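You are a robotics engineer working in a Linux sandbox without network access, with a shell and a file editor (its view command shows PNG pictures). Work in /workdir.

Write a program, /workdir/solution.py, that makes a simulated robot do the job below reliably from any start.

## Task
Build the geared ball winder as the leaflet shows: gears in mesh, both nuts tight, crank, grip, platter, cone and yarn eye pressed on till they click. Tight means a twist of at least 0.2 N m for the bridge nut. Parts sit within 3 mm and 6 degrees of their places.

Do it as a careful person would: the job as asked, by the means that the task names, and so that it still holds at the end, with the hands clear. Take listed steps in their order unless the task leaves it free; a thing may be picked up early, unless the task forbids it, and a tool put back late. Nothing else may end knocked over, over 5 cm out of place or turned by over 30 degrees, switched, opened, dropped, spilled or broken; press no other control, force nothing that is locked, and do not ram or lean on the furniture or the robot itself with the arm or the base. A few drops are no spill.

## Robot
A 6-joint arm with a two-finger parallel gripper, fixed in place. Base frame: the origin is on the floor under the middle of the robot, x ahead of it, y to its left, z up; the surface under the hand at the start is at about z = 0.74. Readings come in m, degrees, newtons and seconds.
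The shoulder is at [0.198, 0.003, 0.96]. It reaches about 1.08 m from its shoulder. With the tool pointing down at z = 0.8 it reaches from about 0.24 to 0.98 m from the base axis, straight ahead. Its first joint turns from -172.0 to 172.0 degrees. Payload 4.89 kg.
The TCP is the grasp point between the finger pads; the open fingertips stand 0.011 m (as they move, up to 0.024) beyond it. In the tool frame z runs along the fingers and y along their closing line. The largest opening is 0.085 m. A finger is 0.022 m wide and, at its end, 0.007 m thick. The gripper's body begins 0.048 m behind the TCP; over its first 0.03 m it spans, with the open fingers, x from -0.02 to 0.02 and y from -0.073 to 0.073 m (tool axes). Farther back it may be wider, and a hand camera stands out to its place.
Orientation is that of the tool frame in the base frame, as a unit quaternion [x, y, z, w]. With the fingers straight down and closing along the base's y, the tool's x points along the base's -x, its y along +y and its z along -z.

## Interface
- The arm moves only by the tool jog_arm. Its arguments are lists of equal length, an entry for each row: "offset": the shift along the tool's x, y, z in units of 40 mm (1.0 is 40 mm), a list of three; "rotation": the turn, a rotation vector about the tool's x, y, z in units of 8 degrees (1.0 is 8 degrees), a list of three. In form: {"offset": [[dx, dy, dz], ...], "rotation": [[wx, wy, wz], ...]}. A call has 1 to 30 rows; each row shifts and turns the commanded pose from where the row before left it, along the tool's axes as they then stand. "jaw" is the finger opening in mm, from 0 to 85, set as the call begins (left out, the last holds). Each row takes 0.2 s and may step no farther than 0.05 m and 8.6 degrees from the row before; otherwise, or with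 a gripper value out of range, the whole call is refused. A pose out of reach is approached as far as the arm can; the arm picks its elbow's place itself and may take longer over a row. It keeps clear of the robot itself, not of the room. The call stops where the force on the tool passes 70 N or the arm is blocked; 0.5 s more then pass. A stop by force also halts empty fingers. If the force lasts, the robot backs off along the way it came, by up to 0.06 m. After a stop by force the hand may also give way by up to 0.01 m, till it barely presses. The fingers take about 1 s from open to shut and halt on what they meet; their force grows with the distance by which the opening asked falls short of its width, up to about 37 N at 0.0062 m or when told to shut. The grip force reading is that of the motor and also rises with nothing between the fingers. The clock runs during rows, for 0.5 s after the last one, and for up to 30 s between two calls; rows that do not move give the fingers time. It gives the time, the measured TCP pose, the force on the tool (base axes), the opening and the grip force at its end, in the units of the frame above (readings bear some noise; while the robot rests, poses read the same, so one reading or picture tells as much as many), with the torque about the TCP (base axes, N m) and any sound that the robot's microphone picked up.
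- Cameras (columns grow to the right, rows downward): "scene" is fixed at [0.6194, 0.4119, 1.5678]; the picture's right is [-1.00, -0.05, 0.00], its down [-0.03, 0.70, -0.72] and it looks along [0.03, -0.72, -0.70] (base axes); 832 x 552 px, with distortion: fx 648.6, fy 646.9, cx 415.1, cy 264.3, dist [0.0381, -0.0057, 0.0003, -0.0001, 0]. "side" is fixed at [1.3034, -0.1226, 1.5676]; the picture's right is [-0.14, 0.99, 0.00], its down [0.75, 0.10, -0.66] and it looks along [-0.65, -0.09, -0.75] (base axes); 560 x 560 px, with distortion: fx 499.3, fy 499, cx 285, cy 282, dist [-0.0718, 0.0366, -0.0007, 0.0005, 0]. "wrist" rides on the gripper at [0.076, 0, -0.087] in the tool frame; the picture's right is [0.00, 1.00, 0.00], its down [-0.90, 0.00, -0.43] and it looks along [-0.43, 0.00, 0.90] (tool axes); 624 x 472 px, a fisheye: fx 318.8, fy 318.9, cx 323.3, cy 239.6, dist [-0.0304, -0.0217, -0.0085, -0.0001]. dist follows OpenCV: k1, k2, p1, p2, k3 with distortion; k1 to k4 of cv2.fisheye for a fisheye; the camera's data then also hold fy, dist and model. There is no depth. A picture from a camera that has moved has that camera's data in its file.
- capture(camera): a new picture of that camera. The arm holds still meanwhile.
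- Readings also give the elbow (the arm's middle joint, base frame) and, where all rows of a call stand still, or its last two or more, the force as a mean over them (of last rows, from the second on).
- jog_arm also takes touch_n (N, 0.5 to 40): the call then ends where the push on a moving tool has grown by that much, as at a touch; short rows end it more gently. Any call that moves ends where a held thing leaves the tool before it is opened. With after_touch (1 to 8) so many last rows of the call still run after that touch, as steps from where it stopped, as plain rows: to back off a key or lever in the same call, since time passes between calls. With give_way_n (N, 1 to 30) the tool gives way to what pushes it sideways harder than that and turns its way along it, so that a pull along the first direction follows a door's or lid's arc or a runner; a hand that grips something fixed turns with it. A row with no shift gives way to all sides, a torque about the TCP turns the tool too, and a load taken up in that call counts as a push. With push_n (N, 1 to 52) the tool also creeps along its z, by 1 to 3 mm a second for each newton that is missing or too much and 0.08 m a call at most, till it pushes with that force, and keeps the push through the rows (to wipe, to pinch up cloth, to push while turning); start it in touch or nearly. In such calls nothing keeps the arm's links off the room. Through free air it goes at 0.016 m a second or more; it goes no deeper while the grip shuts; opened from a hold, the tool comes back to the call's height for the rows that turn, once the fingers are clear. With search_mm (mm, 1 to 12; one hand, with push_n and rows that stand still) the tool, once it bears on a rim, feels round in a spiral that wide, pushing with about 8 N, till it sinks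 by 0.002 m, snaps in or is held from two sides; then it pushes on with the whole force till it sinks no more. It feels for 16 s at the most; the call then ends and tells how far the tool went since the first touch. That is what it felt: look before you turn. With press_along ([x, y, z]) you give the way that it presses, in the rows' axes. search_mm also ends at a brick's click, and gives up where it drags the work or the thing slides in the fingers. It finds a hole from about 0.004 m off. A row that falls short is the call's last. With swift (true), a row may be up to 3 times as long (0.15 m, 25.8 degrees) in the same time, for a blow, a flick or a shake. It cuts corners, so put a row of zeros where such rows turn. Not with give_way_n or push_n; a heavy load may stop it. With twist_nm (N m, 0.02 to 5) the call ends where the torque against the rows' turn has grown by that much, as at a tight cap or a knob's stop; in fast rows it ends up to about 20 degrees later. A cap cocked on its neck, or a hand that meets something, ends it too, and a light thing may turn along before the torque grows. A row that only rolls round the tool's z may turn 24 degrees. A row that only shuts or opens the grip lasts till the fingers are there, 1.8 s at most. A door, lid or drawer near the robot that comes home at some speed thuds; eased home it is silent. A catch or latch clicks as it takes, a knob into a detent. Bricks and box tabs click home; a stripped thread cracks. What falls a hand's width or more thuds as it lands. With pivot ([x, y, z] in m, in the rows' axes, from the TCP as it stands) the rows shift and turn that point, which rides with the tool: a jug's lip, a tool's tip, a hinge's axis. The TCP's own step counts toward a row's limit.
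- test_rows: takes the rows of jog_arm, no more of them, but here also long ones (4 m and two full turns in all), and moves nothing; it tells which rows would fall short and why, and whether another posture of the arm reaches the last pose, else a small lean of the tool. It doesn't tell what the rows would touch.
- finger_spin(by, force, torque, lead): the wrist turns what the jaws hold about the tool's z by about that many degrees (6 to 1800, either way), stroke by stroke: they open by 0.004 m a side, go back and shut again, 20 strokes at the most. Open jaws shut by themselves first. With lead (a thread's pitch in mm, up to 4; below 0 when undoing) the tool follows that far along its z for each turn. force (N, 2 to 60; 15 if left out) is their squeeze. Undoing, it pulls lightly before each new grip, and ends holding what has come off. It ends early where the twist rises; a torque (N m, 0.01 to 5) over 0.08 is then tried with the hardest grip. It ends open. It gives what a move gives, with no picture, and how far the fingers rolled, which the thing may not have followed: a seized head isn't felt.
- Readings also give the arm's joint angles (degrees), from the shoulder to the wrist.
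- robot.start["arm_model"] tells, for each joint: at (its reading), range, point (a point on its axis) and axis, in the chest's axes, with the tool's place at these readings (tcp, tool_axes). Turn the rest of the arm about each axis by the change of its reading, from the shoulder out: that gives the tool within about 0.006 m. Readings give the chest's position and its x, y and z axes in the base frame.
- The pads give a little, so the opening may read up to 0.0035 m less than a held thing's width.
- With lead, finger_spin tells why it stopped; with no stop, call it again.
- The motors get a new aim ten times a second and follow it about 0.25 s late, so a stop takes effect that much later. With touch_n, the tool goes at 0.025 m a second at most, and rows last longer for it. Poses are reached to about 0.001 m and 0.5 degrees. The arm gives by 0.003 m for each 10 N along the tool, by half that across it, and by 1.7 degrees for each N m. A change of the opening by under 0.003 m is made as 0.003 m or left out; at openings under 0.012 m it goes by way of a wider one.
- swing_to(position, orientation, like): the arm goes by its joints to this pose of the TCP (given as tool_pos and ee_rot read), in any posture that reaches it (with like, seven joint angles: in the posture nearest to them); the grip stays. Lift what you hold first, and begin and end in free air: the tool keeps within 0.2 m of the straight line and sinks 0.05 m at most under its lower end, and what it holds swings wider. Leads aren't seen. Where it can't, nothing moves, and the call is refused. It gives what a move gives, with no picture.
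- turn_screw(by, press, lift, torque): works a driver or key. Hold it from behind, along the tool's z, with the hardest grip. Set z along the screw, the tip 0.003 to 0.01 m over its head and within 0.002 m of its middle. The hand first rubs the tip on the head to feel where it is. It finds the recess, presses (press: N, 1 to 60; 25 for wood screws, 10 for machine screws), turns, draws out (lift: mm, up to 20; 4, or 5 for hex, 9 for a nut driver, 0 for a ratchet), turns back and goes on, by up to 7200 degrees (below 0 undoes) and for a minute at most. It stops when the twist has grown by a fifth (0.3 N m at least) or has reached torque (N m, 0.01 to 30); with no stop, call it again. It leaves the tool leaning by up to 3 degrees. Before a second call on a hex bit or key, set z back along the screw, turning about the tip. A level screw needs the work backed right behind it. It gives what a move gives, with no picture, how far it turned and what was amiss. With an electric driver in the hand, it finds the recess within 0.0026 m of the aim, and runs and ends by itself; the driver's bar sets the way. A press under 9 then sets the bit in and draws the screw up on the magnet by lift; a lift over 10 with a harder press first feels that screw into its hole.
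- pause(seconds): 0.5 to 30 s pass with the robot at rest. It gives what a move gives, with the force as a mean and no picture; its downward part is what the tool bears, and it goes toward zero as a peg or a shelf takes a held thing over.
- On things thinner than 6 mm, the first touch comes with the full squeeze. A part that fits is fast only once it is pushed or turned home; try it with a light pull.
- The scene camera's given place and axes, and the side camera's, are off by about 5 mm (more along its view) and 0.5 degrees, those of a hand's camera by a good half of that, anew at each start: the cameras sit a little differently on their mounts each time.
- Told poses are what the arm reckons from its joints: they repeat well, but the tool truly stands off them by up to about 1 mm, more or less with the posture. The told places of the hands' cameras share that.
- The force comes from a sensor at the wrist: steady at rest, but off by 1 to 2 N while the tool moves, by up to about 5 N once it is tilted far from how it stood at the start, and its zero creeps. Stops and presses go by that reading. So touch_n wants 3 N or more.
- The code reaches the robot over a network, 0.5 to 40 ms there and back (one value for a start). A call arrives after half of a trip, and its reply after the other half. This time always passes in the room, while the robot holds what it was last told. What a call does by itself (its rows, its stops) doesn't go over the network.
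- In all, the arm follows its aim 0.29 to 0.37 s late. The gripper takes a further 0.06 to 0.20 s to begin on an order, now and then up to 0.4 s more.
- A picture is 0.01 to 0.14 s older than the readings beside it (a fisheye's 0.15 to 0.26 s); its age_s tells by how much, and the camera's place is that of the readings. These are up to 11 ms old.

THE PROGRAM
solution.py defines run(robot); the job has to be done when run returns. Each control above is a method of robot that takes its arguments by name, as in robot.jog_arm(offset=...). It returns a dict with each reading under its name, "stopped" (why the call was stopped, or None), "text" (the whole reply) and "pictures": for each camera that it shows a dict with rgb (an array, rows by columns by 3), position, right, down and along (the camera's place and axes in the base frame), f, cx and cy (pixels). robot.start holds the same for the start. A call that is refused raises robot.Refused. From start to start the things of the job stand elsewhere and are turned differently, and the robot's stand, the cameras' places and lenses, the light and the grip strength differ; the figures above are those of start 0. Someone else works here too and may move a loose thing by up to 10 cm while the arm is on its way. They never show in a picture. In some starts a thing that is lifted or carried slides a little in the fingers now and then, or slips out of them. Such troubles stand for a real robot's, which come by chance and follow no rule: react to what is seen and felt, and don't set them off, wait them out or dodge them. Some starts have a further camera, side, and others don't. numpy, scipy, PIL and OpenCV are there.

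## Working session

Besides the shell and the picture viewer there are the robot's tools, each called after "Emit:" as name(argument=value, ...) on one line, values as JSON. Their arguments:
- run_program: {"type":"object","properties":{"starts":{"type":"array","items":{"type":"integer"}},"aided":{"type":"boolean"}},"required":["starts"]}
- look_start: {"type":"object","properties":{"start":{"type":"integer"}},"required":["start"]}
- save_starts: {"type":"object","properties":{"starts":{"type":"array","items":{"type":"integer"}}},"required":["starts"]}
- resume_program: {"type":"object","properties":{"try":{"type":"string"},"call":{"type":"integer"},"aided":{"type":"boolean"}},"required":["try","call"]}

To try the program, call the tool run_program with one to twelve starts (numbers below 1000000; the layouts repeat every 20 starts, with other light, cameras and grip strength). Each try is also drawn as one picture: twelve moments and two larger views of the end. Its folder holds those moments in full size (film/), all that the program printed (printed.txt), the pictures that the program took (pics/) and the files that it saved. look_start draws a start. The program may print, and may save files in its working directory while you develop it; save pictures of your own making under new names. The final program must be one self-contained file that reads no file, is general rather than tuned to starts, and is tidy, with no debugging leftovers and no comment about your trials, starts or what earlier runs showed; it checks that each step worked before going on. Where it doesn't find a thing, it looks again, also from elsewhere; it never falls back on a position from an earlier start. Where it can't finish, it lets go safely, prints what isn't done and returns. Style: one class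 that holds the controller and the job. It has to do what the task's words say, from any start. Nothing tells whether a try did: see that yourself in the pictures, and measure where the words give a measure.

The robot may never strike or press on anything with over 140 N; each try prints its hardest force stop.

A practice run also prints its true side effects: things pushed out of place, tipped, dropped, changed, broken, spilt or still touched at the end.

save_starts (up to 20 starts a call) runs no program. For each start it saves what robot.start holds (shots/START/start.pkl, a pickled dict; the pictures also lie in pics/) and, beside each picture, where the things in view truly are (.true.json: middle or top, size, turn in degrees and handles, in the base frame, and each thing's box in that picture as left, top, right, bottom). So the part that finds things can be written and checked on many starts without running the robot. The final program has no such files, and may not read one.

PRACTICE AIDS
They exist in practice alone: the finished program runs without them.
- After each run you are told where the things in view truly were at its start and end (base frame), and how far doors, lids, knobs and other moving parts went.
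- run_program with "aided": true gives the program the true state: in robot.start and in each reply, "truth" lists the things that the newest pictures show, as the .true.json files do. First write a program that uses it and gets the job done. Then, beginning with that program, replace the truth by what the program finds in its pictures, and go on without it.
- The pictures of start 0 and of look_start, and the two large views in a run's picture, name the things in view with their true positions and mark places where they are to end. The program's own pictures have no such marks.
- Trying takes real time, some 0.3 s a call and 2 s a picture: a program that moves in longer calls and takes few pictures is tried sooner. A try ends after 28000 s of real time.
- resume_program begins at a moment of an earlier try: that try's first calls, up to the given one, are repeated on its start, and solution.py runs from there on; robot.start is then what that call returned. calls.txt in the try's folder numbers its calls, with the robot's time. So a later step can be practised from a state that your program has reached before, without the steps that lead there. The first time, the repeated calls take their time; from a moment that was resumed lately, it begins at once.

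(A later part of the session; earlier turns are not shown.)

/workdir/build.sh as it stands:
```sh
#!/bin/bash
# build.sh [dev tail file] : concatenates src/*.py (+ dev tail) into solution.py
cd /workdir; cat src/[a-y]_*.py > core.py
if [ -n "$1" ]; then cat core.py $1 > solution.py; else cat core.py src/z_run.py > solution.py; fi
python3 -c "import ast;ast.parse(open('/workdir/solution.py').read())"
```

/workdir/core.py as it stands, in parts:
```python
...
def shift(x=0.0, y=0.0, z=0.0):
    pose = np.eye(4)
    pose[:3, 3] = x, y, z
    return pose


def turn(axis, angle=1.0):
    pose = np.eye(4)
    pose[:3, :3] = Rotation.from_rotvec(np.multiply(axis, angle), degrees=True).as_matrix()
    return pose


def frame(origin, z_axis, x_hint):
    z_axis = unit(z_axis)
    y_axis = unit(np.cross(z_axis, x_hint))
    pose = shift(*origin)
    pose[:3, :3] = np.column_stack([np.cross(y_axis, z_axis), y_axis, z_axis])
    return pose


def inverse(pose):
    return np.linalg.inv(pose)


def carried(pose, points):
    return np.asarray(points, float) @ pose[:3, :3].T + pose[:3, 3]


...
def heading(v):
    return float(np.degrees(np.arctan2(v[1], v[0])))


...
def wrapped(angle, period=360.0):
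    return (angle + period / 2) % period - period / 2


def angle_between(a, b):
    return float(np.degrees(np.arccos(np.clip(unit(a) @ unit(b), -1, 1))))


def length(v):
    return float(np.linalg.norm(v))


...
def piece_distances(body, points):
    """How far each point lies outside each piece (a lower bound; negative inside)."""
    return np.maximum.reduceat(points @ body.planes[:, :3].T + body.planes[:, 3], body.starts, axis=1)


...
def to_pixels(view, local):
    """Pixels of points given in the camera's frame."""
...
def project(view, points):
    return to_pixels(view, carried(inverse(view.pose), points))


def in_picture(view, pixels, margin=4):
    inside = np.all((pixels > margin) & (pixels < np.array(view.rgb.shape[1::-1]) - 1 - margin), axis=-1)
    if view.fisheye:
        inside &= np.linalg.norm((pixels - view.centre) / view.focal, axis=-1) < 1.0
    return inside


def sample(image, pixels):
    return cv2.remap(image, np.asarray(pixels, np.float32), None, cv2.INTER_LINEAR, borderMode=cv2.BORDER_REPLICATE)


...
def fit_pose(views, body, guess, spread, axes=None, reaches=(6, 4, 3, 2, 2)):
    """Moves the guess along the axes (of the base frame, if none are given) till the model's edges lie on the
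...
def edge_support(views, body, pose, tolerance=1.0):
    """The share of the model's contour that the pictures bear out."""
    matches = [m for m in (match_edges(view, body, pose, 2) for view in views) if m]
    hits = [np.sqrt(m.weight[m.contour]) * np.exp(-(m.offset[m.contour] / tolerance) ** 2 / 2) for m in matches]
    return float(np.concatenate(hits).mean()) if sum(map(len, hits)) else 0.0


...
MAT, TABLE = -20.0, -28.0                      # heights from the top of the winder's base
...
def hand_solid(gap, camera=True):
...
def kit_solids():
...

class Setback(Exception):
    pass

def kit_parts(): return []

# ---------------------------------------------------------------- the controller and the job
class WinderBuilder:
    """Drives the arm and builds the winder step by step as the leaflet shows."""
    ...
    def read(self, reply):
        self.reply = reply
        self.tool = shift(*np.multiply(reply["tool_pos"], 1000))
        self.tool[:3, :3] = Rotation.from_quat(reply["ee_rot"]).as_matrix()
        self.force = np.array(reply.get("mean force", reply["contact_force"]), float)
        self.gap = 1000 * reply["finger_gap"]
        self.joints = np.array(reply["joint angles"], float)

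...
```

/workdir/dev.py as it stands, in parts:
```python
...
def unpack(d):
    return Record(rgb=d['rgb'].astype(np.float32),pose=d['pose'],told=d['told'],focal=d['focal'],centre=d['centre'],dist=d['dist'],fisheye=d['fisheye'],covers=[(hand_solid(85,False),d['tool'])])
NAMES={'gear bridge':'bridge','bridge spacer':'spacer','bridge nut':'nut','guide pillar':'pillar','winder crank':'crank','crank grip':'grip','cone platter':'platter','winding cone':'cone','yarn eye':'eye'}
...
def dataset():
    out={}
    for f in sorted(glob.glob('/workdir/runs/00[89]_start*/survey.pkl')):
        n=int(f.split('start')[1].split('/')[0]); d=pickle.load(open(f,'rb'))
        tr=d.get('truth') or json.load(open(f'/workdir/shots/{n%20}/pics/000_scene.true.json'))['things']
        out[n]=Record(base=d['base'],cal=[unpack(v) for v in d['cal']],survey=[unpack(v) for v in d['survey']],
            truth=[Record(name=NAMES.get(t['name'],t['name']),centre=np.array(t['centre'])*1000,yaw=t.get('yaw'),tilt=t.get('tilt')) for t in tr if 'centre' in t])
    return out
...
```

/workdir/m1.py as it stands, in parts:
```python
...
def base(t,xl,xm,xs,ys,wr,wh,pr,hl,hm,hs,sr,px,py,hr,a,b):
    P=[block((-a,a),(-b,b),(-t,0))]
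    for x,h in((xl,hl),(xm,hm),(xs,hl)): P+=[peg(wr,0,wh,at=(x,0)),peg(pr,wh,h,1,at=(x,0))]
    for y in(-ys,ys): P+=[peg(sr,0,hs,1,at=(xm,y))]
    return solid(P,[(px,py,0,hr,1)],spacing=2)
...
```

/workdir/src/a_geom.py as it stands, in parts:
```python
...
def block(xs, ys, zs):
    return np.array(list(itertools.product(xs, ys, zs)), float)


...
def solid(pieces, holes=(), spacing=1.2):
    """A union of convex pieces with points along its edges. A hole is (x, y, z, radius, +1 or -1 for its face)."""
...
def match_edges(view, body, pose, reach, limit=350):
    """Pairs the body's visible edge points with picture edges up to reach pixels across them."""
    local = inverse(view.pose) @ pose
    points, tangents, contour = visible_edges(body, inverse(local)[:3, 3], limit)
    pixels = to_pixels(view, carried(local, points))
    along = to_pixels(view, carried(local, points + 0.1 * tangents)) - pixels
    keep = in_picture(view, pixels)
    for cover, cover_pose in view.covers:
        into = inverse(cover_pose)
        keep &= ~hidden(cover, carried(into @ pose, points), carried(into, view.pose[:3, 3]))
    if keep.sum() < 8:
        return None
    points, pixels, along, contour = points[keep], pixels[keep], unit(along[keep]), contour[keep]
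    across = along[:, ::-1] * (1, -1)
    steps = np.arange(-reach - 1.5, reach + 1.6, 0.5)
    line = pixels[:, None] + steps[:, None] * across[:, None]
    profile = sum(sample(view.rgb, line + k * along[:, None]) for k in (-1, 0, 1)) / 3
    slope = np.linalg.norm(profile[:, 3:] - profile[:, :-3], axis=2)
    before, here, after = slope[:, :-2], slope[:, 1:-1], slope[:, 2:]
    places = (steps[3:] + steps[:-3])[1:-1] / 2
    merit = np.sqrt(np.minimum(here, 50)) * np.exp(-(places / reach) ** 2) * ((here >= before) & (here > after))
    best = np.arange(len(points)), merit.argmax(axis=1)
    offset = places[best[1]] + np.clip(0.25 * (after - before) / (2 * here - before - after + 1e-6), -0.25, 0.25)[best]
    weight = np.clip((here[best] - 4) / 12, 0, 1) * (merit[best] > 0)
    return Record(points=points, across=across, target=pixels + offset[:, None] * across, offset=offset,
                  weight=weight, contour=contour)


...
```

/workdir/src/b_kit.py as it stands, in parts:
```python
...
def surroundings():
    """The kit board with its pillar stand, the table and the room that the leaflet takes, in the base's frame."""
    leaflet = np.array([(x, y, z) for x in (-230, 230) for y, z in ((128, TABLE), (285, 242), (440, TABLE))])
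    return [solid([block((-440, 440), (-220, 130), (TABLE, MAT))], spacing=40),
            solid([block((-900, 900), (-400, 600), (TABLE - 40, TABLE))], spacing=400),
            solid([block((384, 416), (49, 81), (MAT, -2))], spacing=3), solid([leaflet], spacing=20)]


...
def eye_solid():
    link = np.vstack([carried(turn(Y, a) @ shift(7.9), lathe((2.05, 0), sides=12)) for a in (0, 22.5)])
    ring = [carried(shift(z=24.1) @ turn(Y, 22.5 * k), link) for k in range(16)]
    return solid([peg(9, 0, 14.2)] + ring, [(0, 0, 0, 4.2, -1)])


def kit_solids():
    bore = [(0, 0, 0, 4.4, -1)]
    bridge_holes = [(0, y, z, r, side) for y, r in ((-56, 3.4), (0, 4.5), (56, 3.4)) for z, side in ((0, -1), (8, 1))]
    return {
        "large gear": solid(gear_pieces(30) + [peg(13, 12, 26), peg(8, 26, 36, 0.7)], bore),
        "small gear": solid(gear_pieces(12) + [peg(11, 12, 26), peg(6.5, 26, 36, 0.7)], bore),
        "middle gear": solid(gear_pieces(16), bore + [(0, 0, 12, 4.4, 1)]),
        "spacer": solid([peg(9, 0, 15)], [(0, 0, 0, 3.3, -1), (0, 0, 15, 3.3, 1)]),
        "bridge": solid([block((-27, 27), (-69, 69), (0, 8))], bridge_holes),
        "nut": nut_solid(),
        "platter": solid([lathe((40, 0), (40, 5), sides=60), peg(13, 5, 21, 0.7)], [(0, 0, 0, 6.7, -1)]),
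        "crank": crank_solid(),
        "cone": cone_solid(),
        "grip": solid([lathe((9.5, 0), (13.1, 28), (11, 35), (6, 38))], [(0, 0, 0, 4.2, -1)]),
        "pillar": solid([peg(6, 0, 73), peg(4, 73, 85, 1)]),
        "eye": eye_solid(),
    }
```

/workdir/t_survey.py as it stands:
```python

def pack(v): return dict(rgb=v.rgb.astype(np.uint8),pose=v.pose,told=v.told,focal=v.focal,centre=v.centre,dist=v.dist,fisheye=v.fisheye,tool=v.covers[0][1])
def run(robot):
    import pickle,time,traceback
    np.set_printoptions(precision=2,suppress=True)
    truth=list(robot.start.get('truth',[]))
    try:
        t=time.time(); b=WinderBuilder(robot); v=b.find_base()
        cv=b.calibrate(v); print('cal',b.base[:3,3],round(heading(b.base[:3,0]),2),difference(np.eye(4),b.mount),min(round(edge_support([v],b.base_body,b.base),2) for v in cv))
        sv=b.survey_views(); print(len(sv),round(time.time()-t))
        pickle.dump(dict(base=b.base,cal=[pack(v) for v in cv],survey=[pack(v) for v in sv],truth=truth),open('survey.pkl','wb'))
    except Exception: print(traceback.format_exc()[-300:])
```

```bash
cd /workdir && cat > src/c_see.py <<'E'


# ---------------------------------------------------------------- finding parts

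def resting_turns(body, period):
    """The ways in which a body can lie on a flat top: upright first, then toppled or overturned."""
    weights = [ConvexHull(piece).volume for piece in body.pieces]
    centre = np.average([piece.mean(axis=0) for piece in body.pieces], axis=0, weights=weights)
    tilts, turns = np.arange(0, 181), [np.eye(4)]
    for roll in range(0, period if period > 30 else 1, 45):
        x, _, z = carried(turn(Z, roll), body.corners - centre).T
        height = (np.outer(np.sin(np.radians(tilts)), x) - np.outer(np.cos(np.radians(tilts)), z)).max(axis=1)
        for tilt in tilts[60:]:
            if height[tilt] == height[tilt - 12:tilt + 13].min() and (tilt < 178 or roll == 0):
                turns.append(turn(Y, tilt) @ turn(Z, roll))
    return turns


def kit_parts():
    """The loose parts. A tint is red and blue against green and the brightness, each as a logarithm against the
    mat's, and how far its hue may stray. The period is the turn after which a part looks the same."""
    looks = {"large gear": ((1.37, 0.13, 0.1, 0.3), 12), "small gear": ((0.05, 0.71, 0.3, 0.2), 30),
             "middle gear": ((0.58, -1.2, 0.4, 0.45), 22.5), "platter": ((-0.21, 0.13, 0.3, 0.1), 0),
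             "bridge": ((0.28, 0.24, 0.9, 0.13), 180), "cone": ((0.31, 0.23, 1.05, 0.09), 360),
             "crank": ((0.3, 0.28, 0.2, 0.1), 360), "eye": ((1.09, -0.34, 0.25, 0.25), 180),
             "grip": ((0.61, -0.19, 0.5, 0.07), 0), "nut": ((0.35, 0.24, -0.25, 0.13), 30),
             "spacer": ((0.31, 0.22, 0.95, 0.09), 0), "pillar": ((0.31, 0.1, 0.15, 0.13), 0)}
    bodies = kit_solids()
    return [Record(name=name, body=bodies[name], tint=tint, period=period, pose=None, placed=False,
                   rests=resting_turns(bodies[name], int(period)))
            for name, (tint, period) in looks.items() for _ in range(2 if name in ("nut", "spacer") else 1)]


def tint_picture(view, mat):
    """Gives the view its tints against the mat's colour, which it returns; the given one serves if it shows none."""
    logs = np.log(cv2.GaussianBlur(view.rgb, (0, 0), 0.8) + 6)
    red, green, blue = np.moveaxis(logs, 2, 0)
    on_mat = (green > red + 0.1) & (red > blue - 0.05) & (green > 3.3)
    if on_mat.mean() > 0.03:
        mat = np.median(logs[on_mat], axis=0)
    red, green, blue = np.moveaxis(logs - np.float32(mat), 2, 0)
    view.tints = np.dstack([red - green, blue - green, (red + green + blue) / 3])
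    return mat


def likeness(tints, tint):
    """How well picture tints agree with a part's, from 0 to 1."""
    return np.exp(-0.5 * np.sum(((tints - np.float32(tint[:3])) / np.float32([tint[3], tint[3], 0.4])) ** 2, axis=-1))


def silhouette(view, body, pose, corner, size):
    """The body's mask in a square patch of the picture."""
    mask = np.zeros((size, size), np.uint8)
    pixels = np.int32((project(view, carried(pose, body.corners)) - corner) * 8)
    for piece in np.split(pixels, np.cumsum([len(piece) for piece in body.pieces[:-1]])):
        cv2.fillConvexPoly(mask, cv2.convexHull(piece), 1, cv2.LINE_8, 3)
    return mask


def patch_around(view, point, radius):
    """The corner and size of a square patch that holds a ball, and its pixels."""
    half = int(radius * 1.15 * view.focal[0] / max(length(point - view.pose[:3, 3]), 1.5 * radius)) + 4
    corner = np.rint(project(view, point)) - half
    return corner, 2 * half + 1, corner + np.dstack(np.mgrid[:2 * half + 1, :2 * half + 1][::-1])


def tint_share(view, part, pose):
    """How much of the part's uncovered silhouette has its tint."""
    middle = carried(pose, part.body.middle)
    corner, size, pixels = patch_around(view, middle, part.body.radius)
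    mask = (silhouette(view, part.body, pose, corner, size) > 0) & in_picture(view, pixels)
    for cover, cover_pose in view.covers:
        if cover is view.hand:
            mask &= silhouette(view, cover, cover_pose, corner, size) == 0
    return likeness(sample(view.tints, pixels)[mask], part.tint)


def agreement(views, part, pose):
    """How well the pictures bear out the part at this pose, by its contour and its tint, from 0 to 1."""
    shares = np.concatenate([tint_share(view, part, pose) for view in views])
    return edge_support(views, part.body, pose) * min(1.0, shares.mean() / 0.5) if len(shares) > 30 else 0.0


def open_sight(view, points, radius=0.0):
    """How well the wrist camera sees these points: 0 outside its picture or down where the fingers show."""
    local = carried(inverse(view.pose), points)
    pixels, distance = to_pixels(view, local), np.linalg.norm(local, axis=-1)
    clear = (pixels[..., 1] - view.centre[1]) / view.focal[1] + 0.7 * radius / distance < 0.2
    return (in_picture(view, pixels, 15) & clear) * (local[..., 2] / distance * 250 / distance) ** 2


def tint_peaks(views, part, grid, count):
    """The points of a level grid about which the views show a patch of the part's tint and size."""
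    spacing = length(grid[0, 1] - grid[0, 0])
    total, weight = 0, 0.05
    for view in views:
        sight = open_sight(view, grid)
        total = total + sight * likeness(sample(view.tints, project(view, grid)), part.tint)
        weight = weight + sight
    spread = np.sort(np.ptp(part.body.corners, axis=0))[1] / spacing / 3.5
    tinted = np.float32(total / weight)
    score = cv2.GaussianBlur(tinted, (0, 0), spread) - 0.8 * cv2.GaussianBlur(tinted, (0, 0), 2.5 * spread)
    peaks = np.argwhere((score == cv2.dilate(score, np.ones((2 * int(2 * spread) + 1,) * 2))) & (score > 0.06))
    return [grid[tuple(peak)] for peak in sorted(peaks, key=lambda peak: -score[tuple(peak)])[:count]]


def tint_matches(view, part, rests, seed, floor, count):
    """Resting poses near the seed whose silhouettes best match the patch of the part's tint there."""
    body, found = part.body, []
    corner, size, _ = patch_around(view, seed, body.radius + 6)
    wide, _, pixels = patch_around(view, seed, 1.5 * body.radius + 14)
    tinted = likeness(sample(view.tints, pixels), part.tint)
    slopes = np.column_stack([project(view, seed + axis) - project(view, seed) for axis in (X, Y)])
    for rest in rests:
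        period = max(part.period, 1) if abs(rest[2, 2]) > 0.999 else 360
        for angle in np.arange(0, period, np.clip(400 / body.radius, 3, period / 4) if period > 1 else 1):
            pose = turn(Z, angle) @ rest
            pose[:3, 3] = *(seed - carried(pose, body.middle))[:2], floor - carried(pose, body.corners)[:, 2].min()
            mask = silhouette(view, body, pose, corner, size)
            ring = cv2.dilate(mask, np.ones((7, 7), np.uint8)) - mask
            score = cv2.matchTemplate(tinted, np.float32(mask / max(1, mask.sum()) - ring / max(1, ring.sum())),
                                      cv2.TM_CCORR)
            _, best, _, place = cv2.minMaxLoc(score)
            found.append((best, shift(*np.linalg.solve(slopes, wide + place - corner)) @ pose))
    chosen = []
    for score, pose in sorted(found, key=lambda item: -item[0]):
        if score > 0.1 and all(turned_from(part, pose, other) > 40 for other in chosen):
            chosen.append(pose)
            if len(chosen) == count:
                break
    return chosen


def turned_from(part, pose, other):
    """The angle between two poses of a part, as far as its shape shows it."""
    step = inverse(other) @ pose
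    twist = heading([step[0, 0] + step[1, 1], step[1, 0] - step[0, 1]])
    return max(angle_between(step[:3, 2], Z), abs(wrapped(twist, part.period)) if part.period else 0)
E
python3 - <<'E'
s=open('/workdir/src/c_see.py').read()
s+='''

class Setback(Exception):
    pass
'''
open('/workdir/src/c_see.py','w').write(s)
s=open('/workdir/dev.py').read()
s=s.replace("covers=[(hand_solid(85,False),d['tool'])])","covers=[(hand_solid(85,False),d['tool'])],hand=hand_solid(85,False))")
open('/workdir/dev.py','w').write(s)
E
cat > src/e_find.py <<'E'

    # ------------------------------------------------------------ finding the parts

    def floor(self, point):
        """The height of the base, the mat or the table, whichever lies under the point."""
        x, y, _ = carried(inverse(self.base), point)
        on_board = abs(x) < 440 and -220 < y < 130
        return self.base[2, 3] + (0 if abs(x) < 120 and abs(y) < 72 else MAT if on_board else TABLE)

    def refit(self, views, part, guess, reaches=(6, 4, 3, 2, 2)):
        """Fits a loose part to the views, and takes it as standing level if it nearly does."""
        pose = fit_pose(views, part.body, guess, (4, 4, 3, 5, 5, 8), reaches=reaches)
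        if angle_between(pose[:3, 2], Z) < 4:
            upright = frame(pose[:3, 3], Z, pose[:3, 0])
            upright[:3, 3] += carried(pose, part.body.middle) - carried(upright, part.body.middle)
            pose = fit_pose(views, part.body, upright, (2, 2, 1, 0, 0, 4), reaches=(3, 2))
        return pose

    def spot(self, part, views, centre, span):
        """Searches the views for the part within a span of the centre. Returns its agreement and its pose."""
        steps = [np.arange(-extent, extent + 1, 3.0) for extent in span]
        grid = np.dstack([*np.meshgrid(*steps), np.zeros((len(steps[1]), len(steps[0])))])
        grid = carried(self.base, grid + (*carried(inverse(self.base), centre)[:2], MAT + 12))
        best = 0.0, None
        for seed in tint_peaks(views, part, grid, 6):
            if any(other is not part and other.pose is not None and other.tint[3] < 0.15
                   and piece_distances(other.body, carried(inverse(other.pose), [seed])).min() < 1
                   for other in self.parts):
                continue
            ranked = sorted(views, key=lambda view: -open_sight(view, seed, part.body.radius))
            near = [view for view in ranked[:3] if view is ranked[0] or open_sight(view, seed) > 0.3]
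            for guess in tint_matches(near[0], part, part.rests, seed, self.floor(seed), 4):
                pose = self.refit(near, part, guess)
                best = max(best, (agreement(near, part, pose), pose), key=lambda item: item[0])
            if best[0] > 0.62:
                break
        return best
E
./build.sh t_survey.py
cat > d4.py <<'E'
exec(open('dev.py').read())
D=dataset()
st=pickle.load(open('shots/0/start.pkl','rb'))
class R: start=st
t0=time.time(); b=WinderBuilder(R); print(time.time()-t0)
for p in b.parts: print(p.name,[round(angle_between(r[:3,2],Z)) for r in p.rests])
out={}
for n in ([int(a) for a in sys.argv[1:]] or D):
    d=D[n]; b.base=d.base; views=d.survey+d.cal[:1]
    for v in views: tint_picture(v,None)
    for p in b.parts: p.pose=None
    line=f'{n}: '
    for p in b.parts:
        t0=time.time(); sc,p.pose=b.spot(p,views,carried(d.base,(0,-30,0)),(620,300))
        if p.pose is None: line+=f'| {p.name} NONE '; continue
        c=carried(p.pose,p.body.middle); t=min([t for t in d.truth if t.name==p.name],key=lambda t:length(t.centre-c))
        line+=f'| {p.name[:5]} {sc:.2f} e{length(t.centre-c):.0f} t{angle_between(p.pose[:3,2],Z)-t.tilt:.0f} {time.time()-t0:.0f}s'
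    print(line); out[n]=[p.pose for p in b.parts]
pickle.dump(out,open('det.pkl','wb'))
E
python3 d4.py 10 25
```

```text
0.2713496685028076
large gear [0, 149, 180]
small gear [0, 121, 180]
middle gear [0, 90, 180]
platter [0, 180]
bridge [0, 90, 180]
cone [0, 86, 169, 88, 172, 95, 102, 105, 102, 95, 88, 172]
crank [0, 107, 180, 107, 90, 136, 90, 168, 90, 171, 90, 168, 90, 136, 107]
eye [0, 88, 90, 90, 90]
grip [0, 83, 180]
nut [0, 90, 180]
nut [0, 90, 180]
spacer [0, 90, 180]
spacer [0, 90, 180]
pillar [0, 90]
10: | large 0.84 e2 t0 1s| small 0.81 e1 t0 1s| middl 0.87 e2 t179 1s| platt 0.87 e16 t179 1s| bridg 0.99 e1 t178 6s| cone 0.62 e121 t-16 4s| crank 0.79 e3 t-2 8s| eye 0.91 e2 t-2 2s| grip 0.80 e2 t-2 1s| nut 0.64 e2 t0 1s| nut 0.65 e3 t0 1s| space 0.89 e2 t0 1s| space 0.85 e2 t179 1s| pilla 0.68 e133 t89 1s
25: | large 0.84 e1 t0 2s| small 0.77 e1 t0 1s| middl 0.90 e2 t180 1s| platt 0.88 e16 t180 1s| bridg 0.63 e923 t178 5s| cone 0.92 e1 t-0 9s| crank 0.67 e1 t0 8s| eye 0.90 e1 t-2 2s| grip 0.61 e5 t-22 2s| nut 0.63 e2 t0 1s| nut 0.66 e2 t0 1s| space 0.93 e2 t0 1s| space 0.93 e1 t179 1s| pilla 0.65 e231 t88 2s
```

```bash
cd /workdir && python3 - <<'E'
s=open('src/a_geom.py').read()
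s=s.replace('''    weight = np.clip((here[best] - 4) / 12, 0, 1) * (merit[best] > 0)
    return Record(points=points, across=across, target=pixels + offset[:, None] * across, offset=offset,
                  weight=weight, contour=contour)''','''    target = pixels + offset[:, None] * across
    ends = sample(view.rgb, target[:, None] + np.array([-1.5, 1.5])[:, None] * along[:, None])
    askew = np.linalg.norm(ends[:, 0] - ends[:, 1], axis=1) / 2
    weight = np.clip((here[best] - 2.5 - askew) / (3 + 0.05 * ends.mean(axis=(1, 2))), 0, 1) * (merit[best] > 0)
    weight *= np.clip(2.5 - 4 * askew / (here[best] + 1), 0, 1)
    return Record(points=points, across=across, target=target, offset=offset, weight=weight, contour=contour)''')
open('src/a_geom.py','w').write(s)
s=open('src/b_kit.py').read()
s=s.replace('''"""The kit board with its pillar stand, the table and''','''"""The kit board, the table and''')
s=s.replace('''spacing=400),
            solid([block((384, 416), (49, 81), (MAT, -2))], spacing=3), solid([leaflet], spacing=20)]''','''spacing=400),
            solid([leaflet], spacing=20)]''')
s=s.replace('''        "eye": eye_solid(),
''','''        "eye": eye_solid(),
        "stand": solid([block((-16, 16), (-16, 16), (0, 18))]),
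''')
open('src/b_kit.py','w').write(s)
s=open('src/c_see.py').read()
s=s.replace('''"spacer": ((0.31, 0.22, 0.95, 0.09), 0), "pillar": ((0.31, 0.1, 0.15, 0.13), 0)}''','''"spacer": ((0.31, 0.22, 0.95, 0.09), 0), "stand": ((0.5, -0.07, 0.6, 0.1), 90),
             "pillar": ((0.28, 0.17, 0.3, 0.14), 0)}''')
a=s.index('def silhouette'); b=s.index('def agreement')
s=s[:a]+'''def patch_around(view, point, radius, cells=48):
    """A square patch of the picture that holds a ball about the point."""
    half = 1.15 * radius * view.focal[0] / max(length(point - view.pose[:3, 3]), 1.5 * radius)
    corner, scale = project(view, point) - half, 2 * half / (cells - 1)
    return Record(corner=corner, scale=scale, cells=cells,
                  pixels=corner + scale * np.dstack(np.mgrid[:cells, :cells][::-1]))


def silhouette(view, body, pose, patch):
    mask = np.zeros((patch.cells, patch.cells), np.uint8)
    cells = np.int32((project(view, carried(pose, body.corners)) - patch.corner) / patch.scale * 8)
    for piece in np.split(cells, np.cumsum([len(piece) for piece in body.pieces[:-1]])):
        cv2.fillConvexPoly(mask, cv2.convexHull(piece), 1, cv2.LINE_8, 3)
    return mask


def tint_share(view, part, pose):
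    """The likeness to the part's tint all over its silhouette, where the hand does not cover it."""
    patch = patch_around(view, carried(pose, part.body.middle), part.body.radius)
    mask = (silhouette(view, part.body, pose, patch) > 0) & in_picture(view, patch.pixels)
    mask &= silhouette(view, *view.covers[0], patch) == 0
    return likeness(sample(view.tints, patch.pixels)[mask], part.tint)


'''+s[b:]
a=s.index('    body, found = part.body, []'); b=s.index('    chosen = []')
s=s[:a]+'''    body, found = part.body, []
    patch, wide = patch_around(view, seed, body.radius + 6), patch_around(view, seed, (body.radius + 6) * 79 / 47, 80)
    tinted = likeness(sample(view.tints, wide.pixels), part.tint)
    slopes = np.column_stack([project(view, seed + axis) - project(view, seed) for axis in (X, Y)])
    for rest in rests:
        period = max(part.period, 1) if abs(rest[2, 2]) > 0.999 else 360
        for angle in np.arange(0, period, np.clip(400 / body.radius, 3, 15)):
            pose = turn(Z, angle) @ rest
            pose[:3, 3] = *(seed - carried(pose, body.middle))[:2], floor - carried(pose, body.corners)[:, 2].min()
            mask = silhouette(view, body, pose, patch)
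            ring = cv2.dilate(mask, np.ones((5, 5), np.uint8)) - mask
            kernel = np.float32(mask / max(1, mask.sum()) - ring / max(1, ring.sum()))
            _, best, _, place = cv2.minMaxLoc(cv2.matchTemplate(tinted, kernel, cv2.TM_CCORR))
            found.append((best, shift(*np.linalg.solve(slopes, np.subtract(place, 16) * patch.scale)) @ pose))
'''+s[b:]
open('src/c_see.py','w').write(s)
s=open('src/e_find.py').read()
a=s.index('        best = 0.0, None')
s=s[:a]+'''        others = [other for other in self.parts if other is not part and other.pose is not None]
        seeds = [seed for seed in tint_peaks(views, part, grid, 7) if all(
            piece_distances(other.body, carried(inverse(other.pose), [seed])).min() > 1 for other in others)]
        best = 0.0, None
        for rests, seed in itertools.product((part.rests[:1], part.rests[1:]), seeds[:4]):
            ranked = sorted(views, key=lambda view: -open_sight(view, seed, part.body.radius))
            near = [view for view in ranked[:3] if view is ranked[0] or open_sight(view, seed) > 0.3]
            for guess in tint_matches(near[0], part, rests, seed, self.floor(seed), 1 + min(4, len(rests))):
                pose = self.refit(near, part, guess)
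                middle = carried(pose, part.body.middle)
                lift = carried(pose, part.body.corners)[:, 2].min() - self.floor(middle)
                best = max(best, (agreement(near, part, pose) * (-10 < lift < 12), pose), key=lambda item: item[0])
            if best[0] > 0.75:
                break
        return best
'''
open('src/e_find.py','w').write(s)
s=open('d4.py').read()
s=s.replace("for p in b.parts: print(p.name","for p in []: print(p.name")
s=s.replace("        t0=time.time(); sc,","        if p.name=='pillar': continue\n        t0=time.time(); sc,")
s=s.replace("        c=carried(p.pose","        if p.name=='stand': line+=f'| stand {sc:.2f} {carried(inverse(d.base),p.pose[:3,3]).round()}'; continue\n        c=carried(p.pose")
open('d4.py','w').write(s)
E
./build.sh t_survey.py; export OMP_NUM_THREADS=1 OPENBLAS_NUM_THREADS=1; time python3 d4.py
```

```text
0.2040398120880127
3: | large 0.70 e1 t0 1s| small 0.67 e1 t0 1s| middl 0.73 e1 t180 1s| platt 0.87 e1 t0 0s| bridg 0.96 e1 t0 1s| cone 0.47 e195 t-4 9s| crank 0.78 e0 t0 1s| eye 0.83 e1 t-2 1s| grip 0.89 e2 t-1 1s| nut 0.70 e1 t0 2s| nut 0.60 e2 t0 1s| space 0.91 e1 t0 0s| space 0.94 e1 t0 0s| stand 0.85 [400.  64. -21.]
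10: | large 0.66 e2 t0 1s| small 0.64 e1 t0 1s| middl 0.67 e2 t179 2s| platt 0.81 e2 t0 0s| bridg 0.97 e1 t0 1s| cone 0.51 e121 t-16 9s| crank 0.74 e3 t-2 9s| eye 0.80 e2 t-2 1s| grip 0.78 e2 t-2 1s| nut 0.65 e2 t0 2s| nut 0.64 e3 t0 1s| space 0.88 e2 t0 0s| space 0.82 e2 t0 0s| stand 0.57 [263. 127.  -7.]
14: | large 0.68 e1 t0 1s| small 0.67 e2 t0 1s| middl 0.70 e2 t180 2s| platt 0.86 e1 t0 0s| bridg 0.97 e1 t0 1s| cone 0.93 e2 t9 3s| crank 0.70 e1 t0 11s| eye 0.79 e1 t-2 1s| grip 0.88 e1 t-0 1s| nut 0.65 e1 t0 2s| nut 0.60 e2 t0 2s| space 0.85 e1 t0 1s| space 0.90 e1 t0 0s| stand 0.43 [  10. -232.  -22.]
17: | large 0.60 e2 t0 1s| small 0.56 e1 t0 1s| middl 0.65 e2 t0 1s| platt 0.80 e1 t0 0s| bridg 0.97 e1 t0 1s| cone 0.74 e10 t-6 12s| crank 0.68 e1 t0 14s| eye 0.80 e1 t-2 2s| grip 0.82 e1 t-0 1s| nut 0.68 e2 t0 1s| nut 0.52 e2 t0 1s| space 0.88 e1 t0 0s| space 0.91 e1 t0 0s| stand 0.45 [ -68. -234.  -29.]
19: | large 0.65 e2 t0 1s| small 0.57 e1 t0 1s| middl 0.69 e2 t0 1s| platt 0.78 e1 t0 0s| bridg 0.97 e2 t0 1s| cone 0.88 e1 t-1 5s| crank 0.73 e2 t0 9s| eye 0.85 e1 t-0 1s| grip 0.80 e3 t-13 1s| nut 0.75 e2 t0 1s| nut 0.68 e2 t0 1s| space 0.89 e2 t0 0s| space 0.83 e2 t0 0s| stand 0.45 [  70. -234.  -27.]
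25: | large 0.64 e1 t0 1s| small 0.58 e1 t0 1s| middl 0.70 e2 t0 2s| platt 0.78 e0 t0 0s| bridg 0.97 e1 t0 1s| cone 0.92 e1 t0 4s| crank 0.65 e1 t0 10s| eye 0.83 e1 t-1 1s| grip 0.57 e4 t-22 1s| nut 0.67 e2 t0 1s| nut 0.64 e2 t0 1s| space 0.92 e2 t0 0s| space 0.91 e1 t0 0s| stand 0.65 [125. 141.  -8.]
29: | large 0.63 e1 t0 1s| small 0.57 e1 t0 1s| middl 0.68 e0 t0 1s| platt 0.78 e1 t0 1s| bridg 0.97 e1 t0 1s| cone 0.93 e1 t1 4s| crank 0.64 e1 t0 10s| eye 0.85 e0 t-1 1s| grip 0.90 e5 t-1 1s| nut 0.76 e1 t0 0s| nut 0.63 e1 t0 1s| space 0.89 e1 t0 0s| space 0.90 e1 t0 0s| stand 0.52 [  68. -229.  -10.]
36: | large 0.57 e2 t0 2s| small 0.48 e3 t0 1s| middl 0.57 e3 t0 1s| platt 0.66 e2 t0 1s| bridg 0.97 e2 t0 1s| cone 0.89 e2 t-3 4s| crank 0.58 e3 t0 11s| eye 0.77 e2 t-4 1s| grip 0.82 e1 t-5 1s| nut 0.55 e3 t0 1s| nut 0.46 e377 t6 1s| space 0.96 e4 t0 0s| space 0.88 e3 t0 1s| stand 0.58 [  9. 123. -14.]
47: | large 0.69 e1 t0 1s| small 0.63 e1 t0 1s| middl 0.77 e2 t0 1s| platt 0.81 e1 t0 0s| bridg 0.94 e1 t0 1s| cone 0.85 e2 t-1 8s| crank 0.70 e2 t0 10s| eye 0.82 e1 t-1 1s| grip 0.80 e1 t-1 1s| nut 0.77 e2 t0 0s| nut 0.78 e2 t0 0s| space 0.88 e2 t0 0s| space 0.88 e2 t0 1s| stand 0.48 [ 113. -234.  -28.]
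51: | large 0.58 e2 t0 1s| small 0.57 e2 t0 1s| middl 0.62 e2 t179 1s| platt 0.70 e1 t0 1s| bridg 0.97 e1 t0 1s| cone 0.80 e2 t-1 4s| crank 0.66 e2 t0 10s| eye 0.80 e1 t-2 1s| grip 0.93 e1 t0 1s| nut 0.68 e2 t0 2s| nut 0.61 e2 t0 1s| space 0.83 e2 t0 0s| space 0.89 e1 t0 0s| stand 0.43 [ -47. -215.   -5.]
58: | large 0.61 e2 t0 1s| small 0.56 e2 t0 1s| middl 0.61 e2 t0 2s| platt 0.74 e2 t0 1s| bridg 0.97 e2 t0 1s| cone 0.80 e2 t0 6s| crank 0.65 e2 t0 10s| eye 0.70 e2 t-4 2s| grip 0.66 e1 t-4 1s| nut 0.73 e1 t0 1s| nut 0.56 e2 t0 1s| space 0.80 e2 t0 0s| space 0.86 e2 t0 0s| stand 0.47 [245. 143. -11.]
8: | large 0.65 e1 t0 1s| small 0.66 e1 t0 1s| middl 0.76 e1 t180 1s| platt 0.84 e1 t0 0s| bridg 0.94 e6 t7 0s| cone 0.94 e1 t1 4s| crank 0.67 e1 t0 11s| eye 0.82 e1 t-5 1s| grip 0.88 e1 t-1 1s| nut 0.72 e2 t0 1s| nut 0.66 e2 t0 2s| space 0.89 e1 t0 0s| space 0.91 e1 t0 1s| stand 0.86 [400.  65. -21.]
real	5m36.592s
user	5m33.860s
sys	0m2.540s
```

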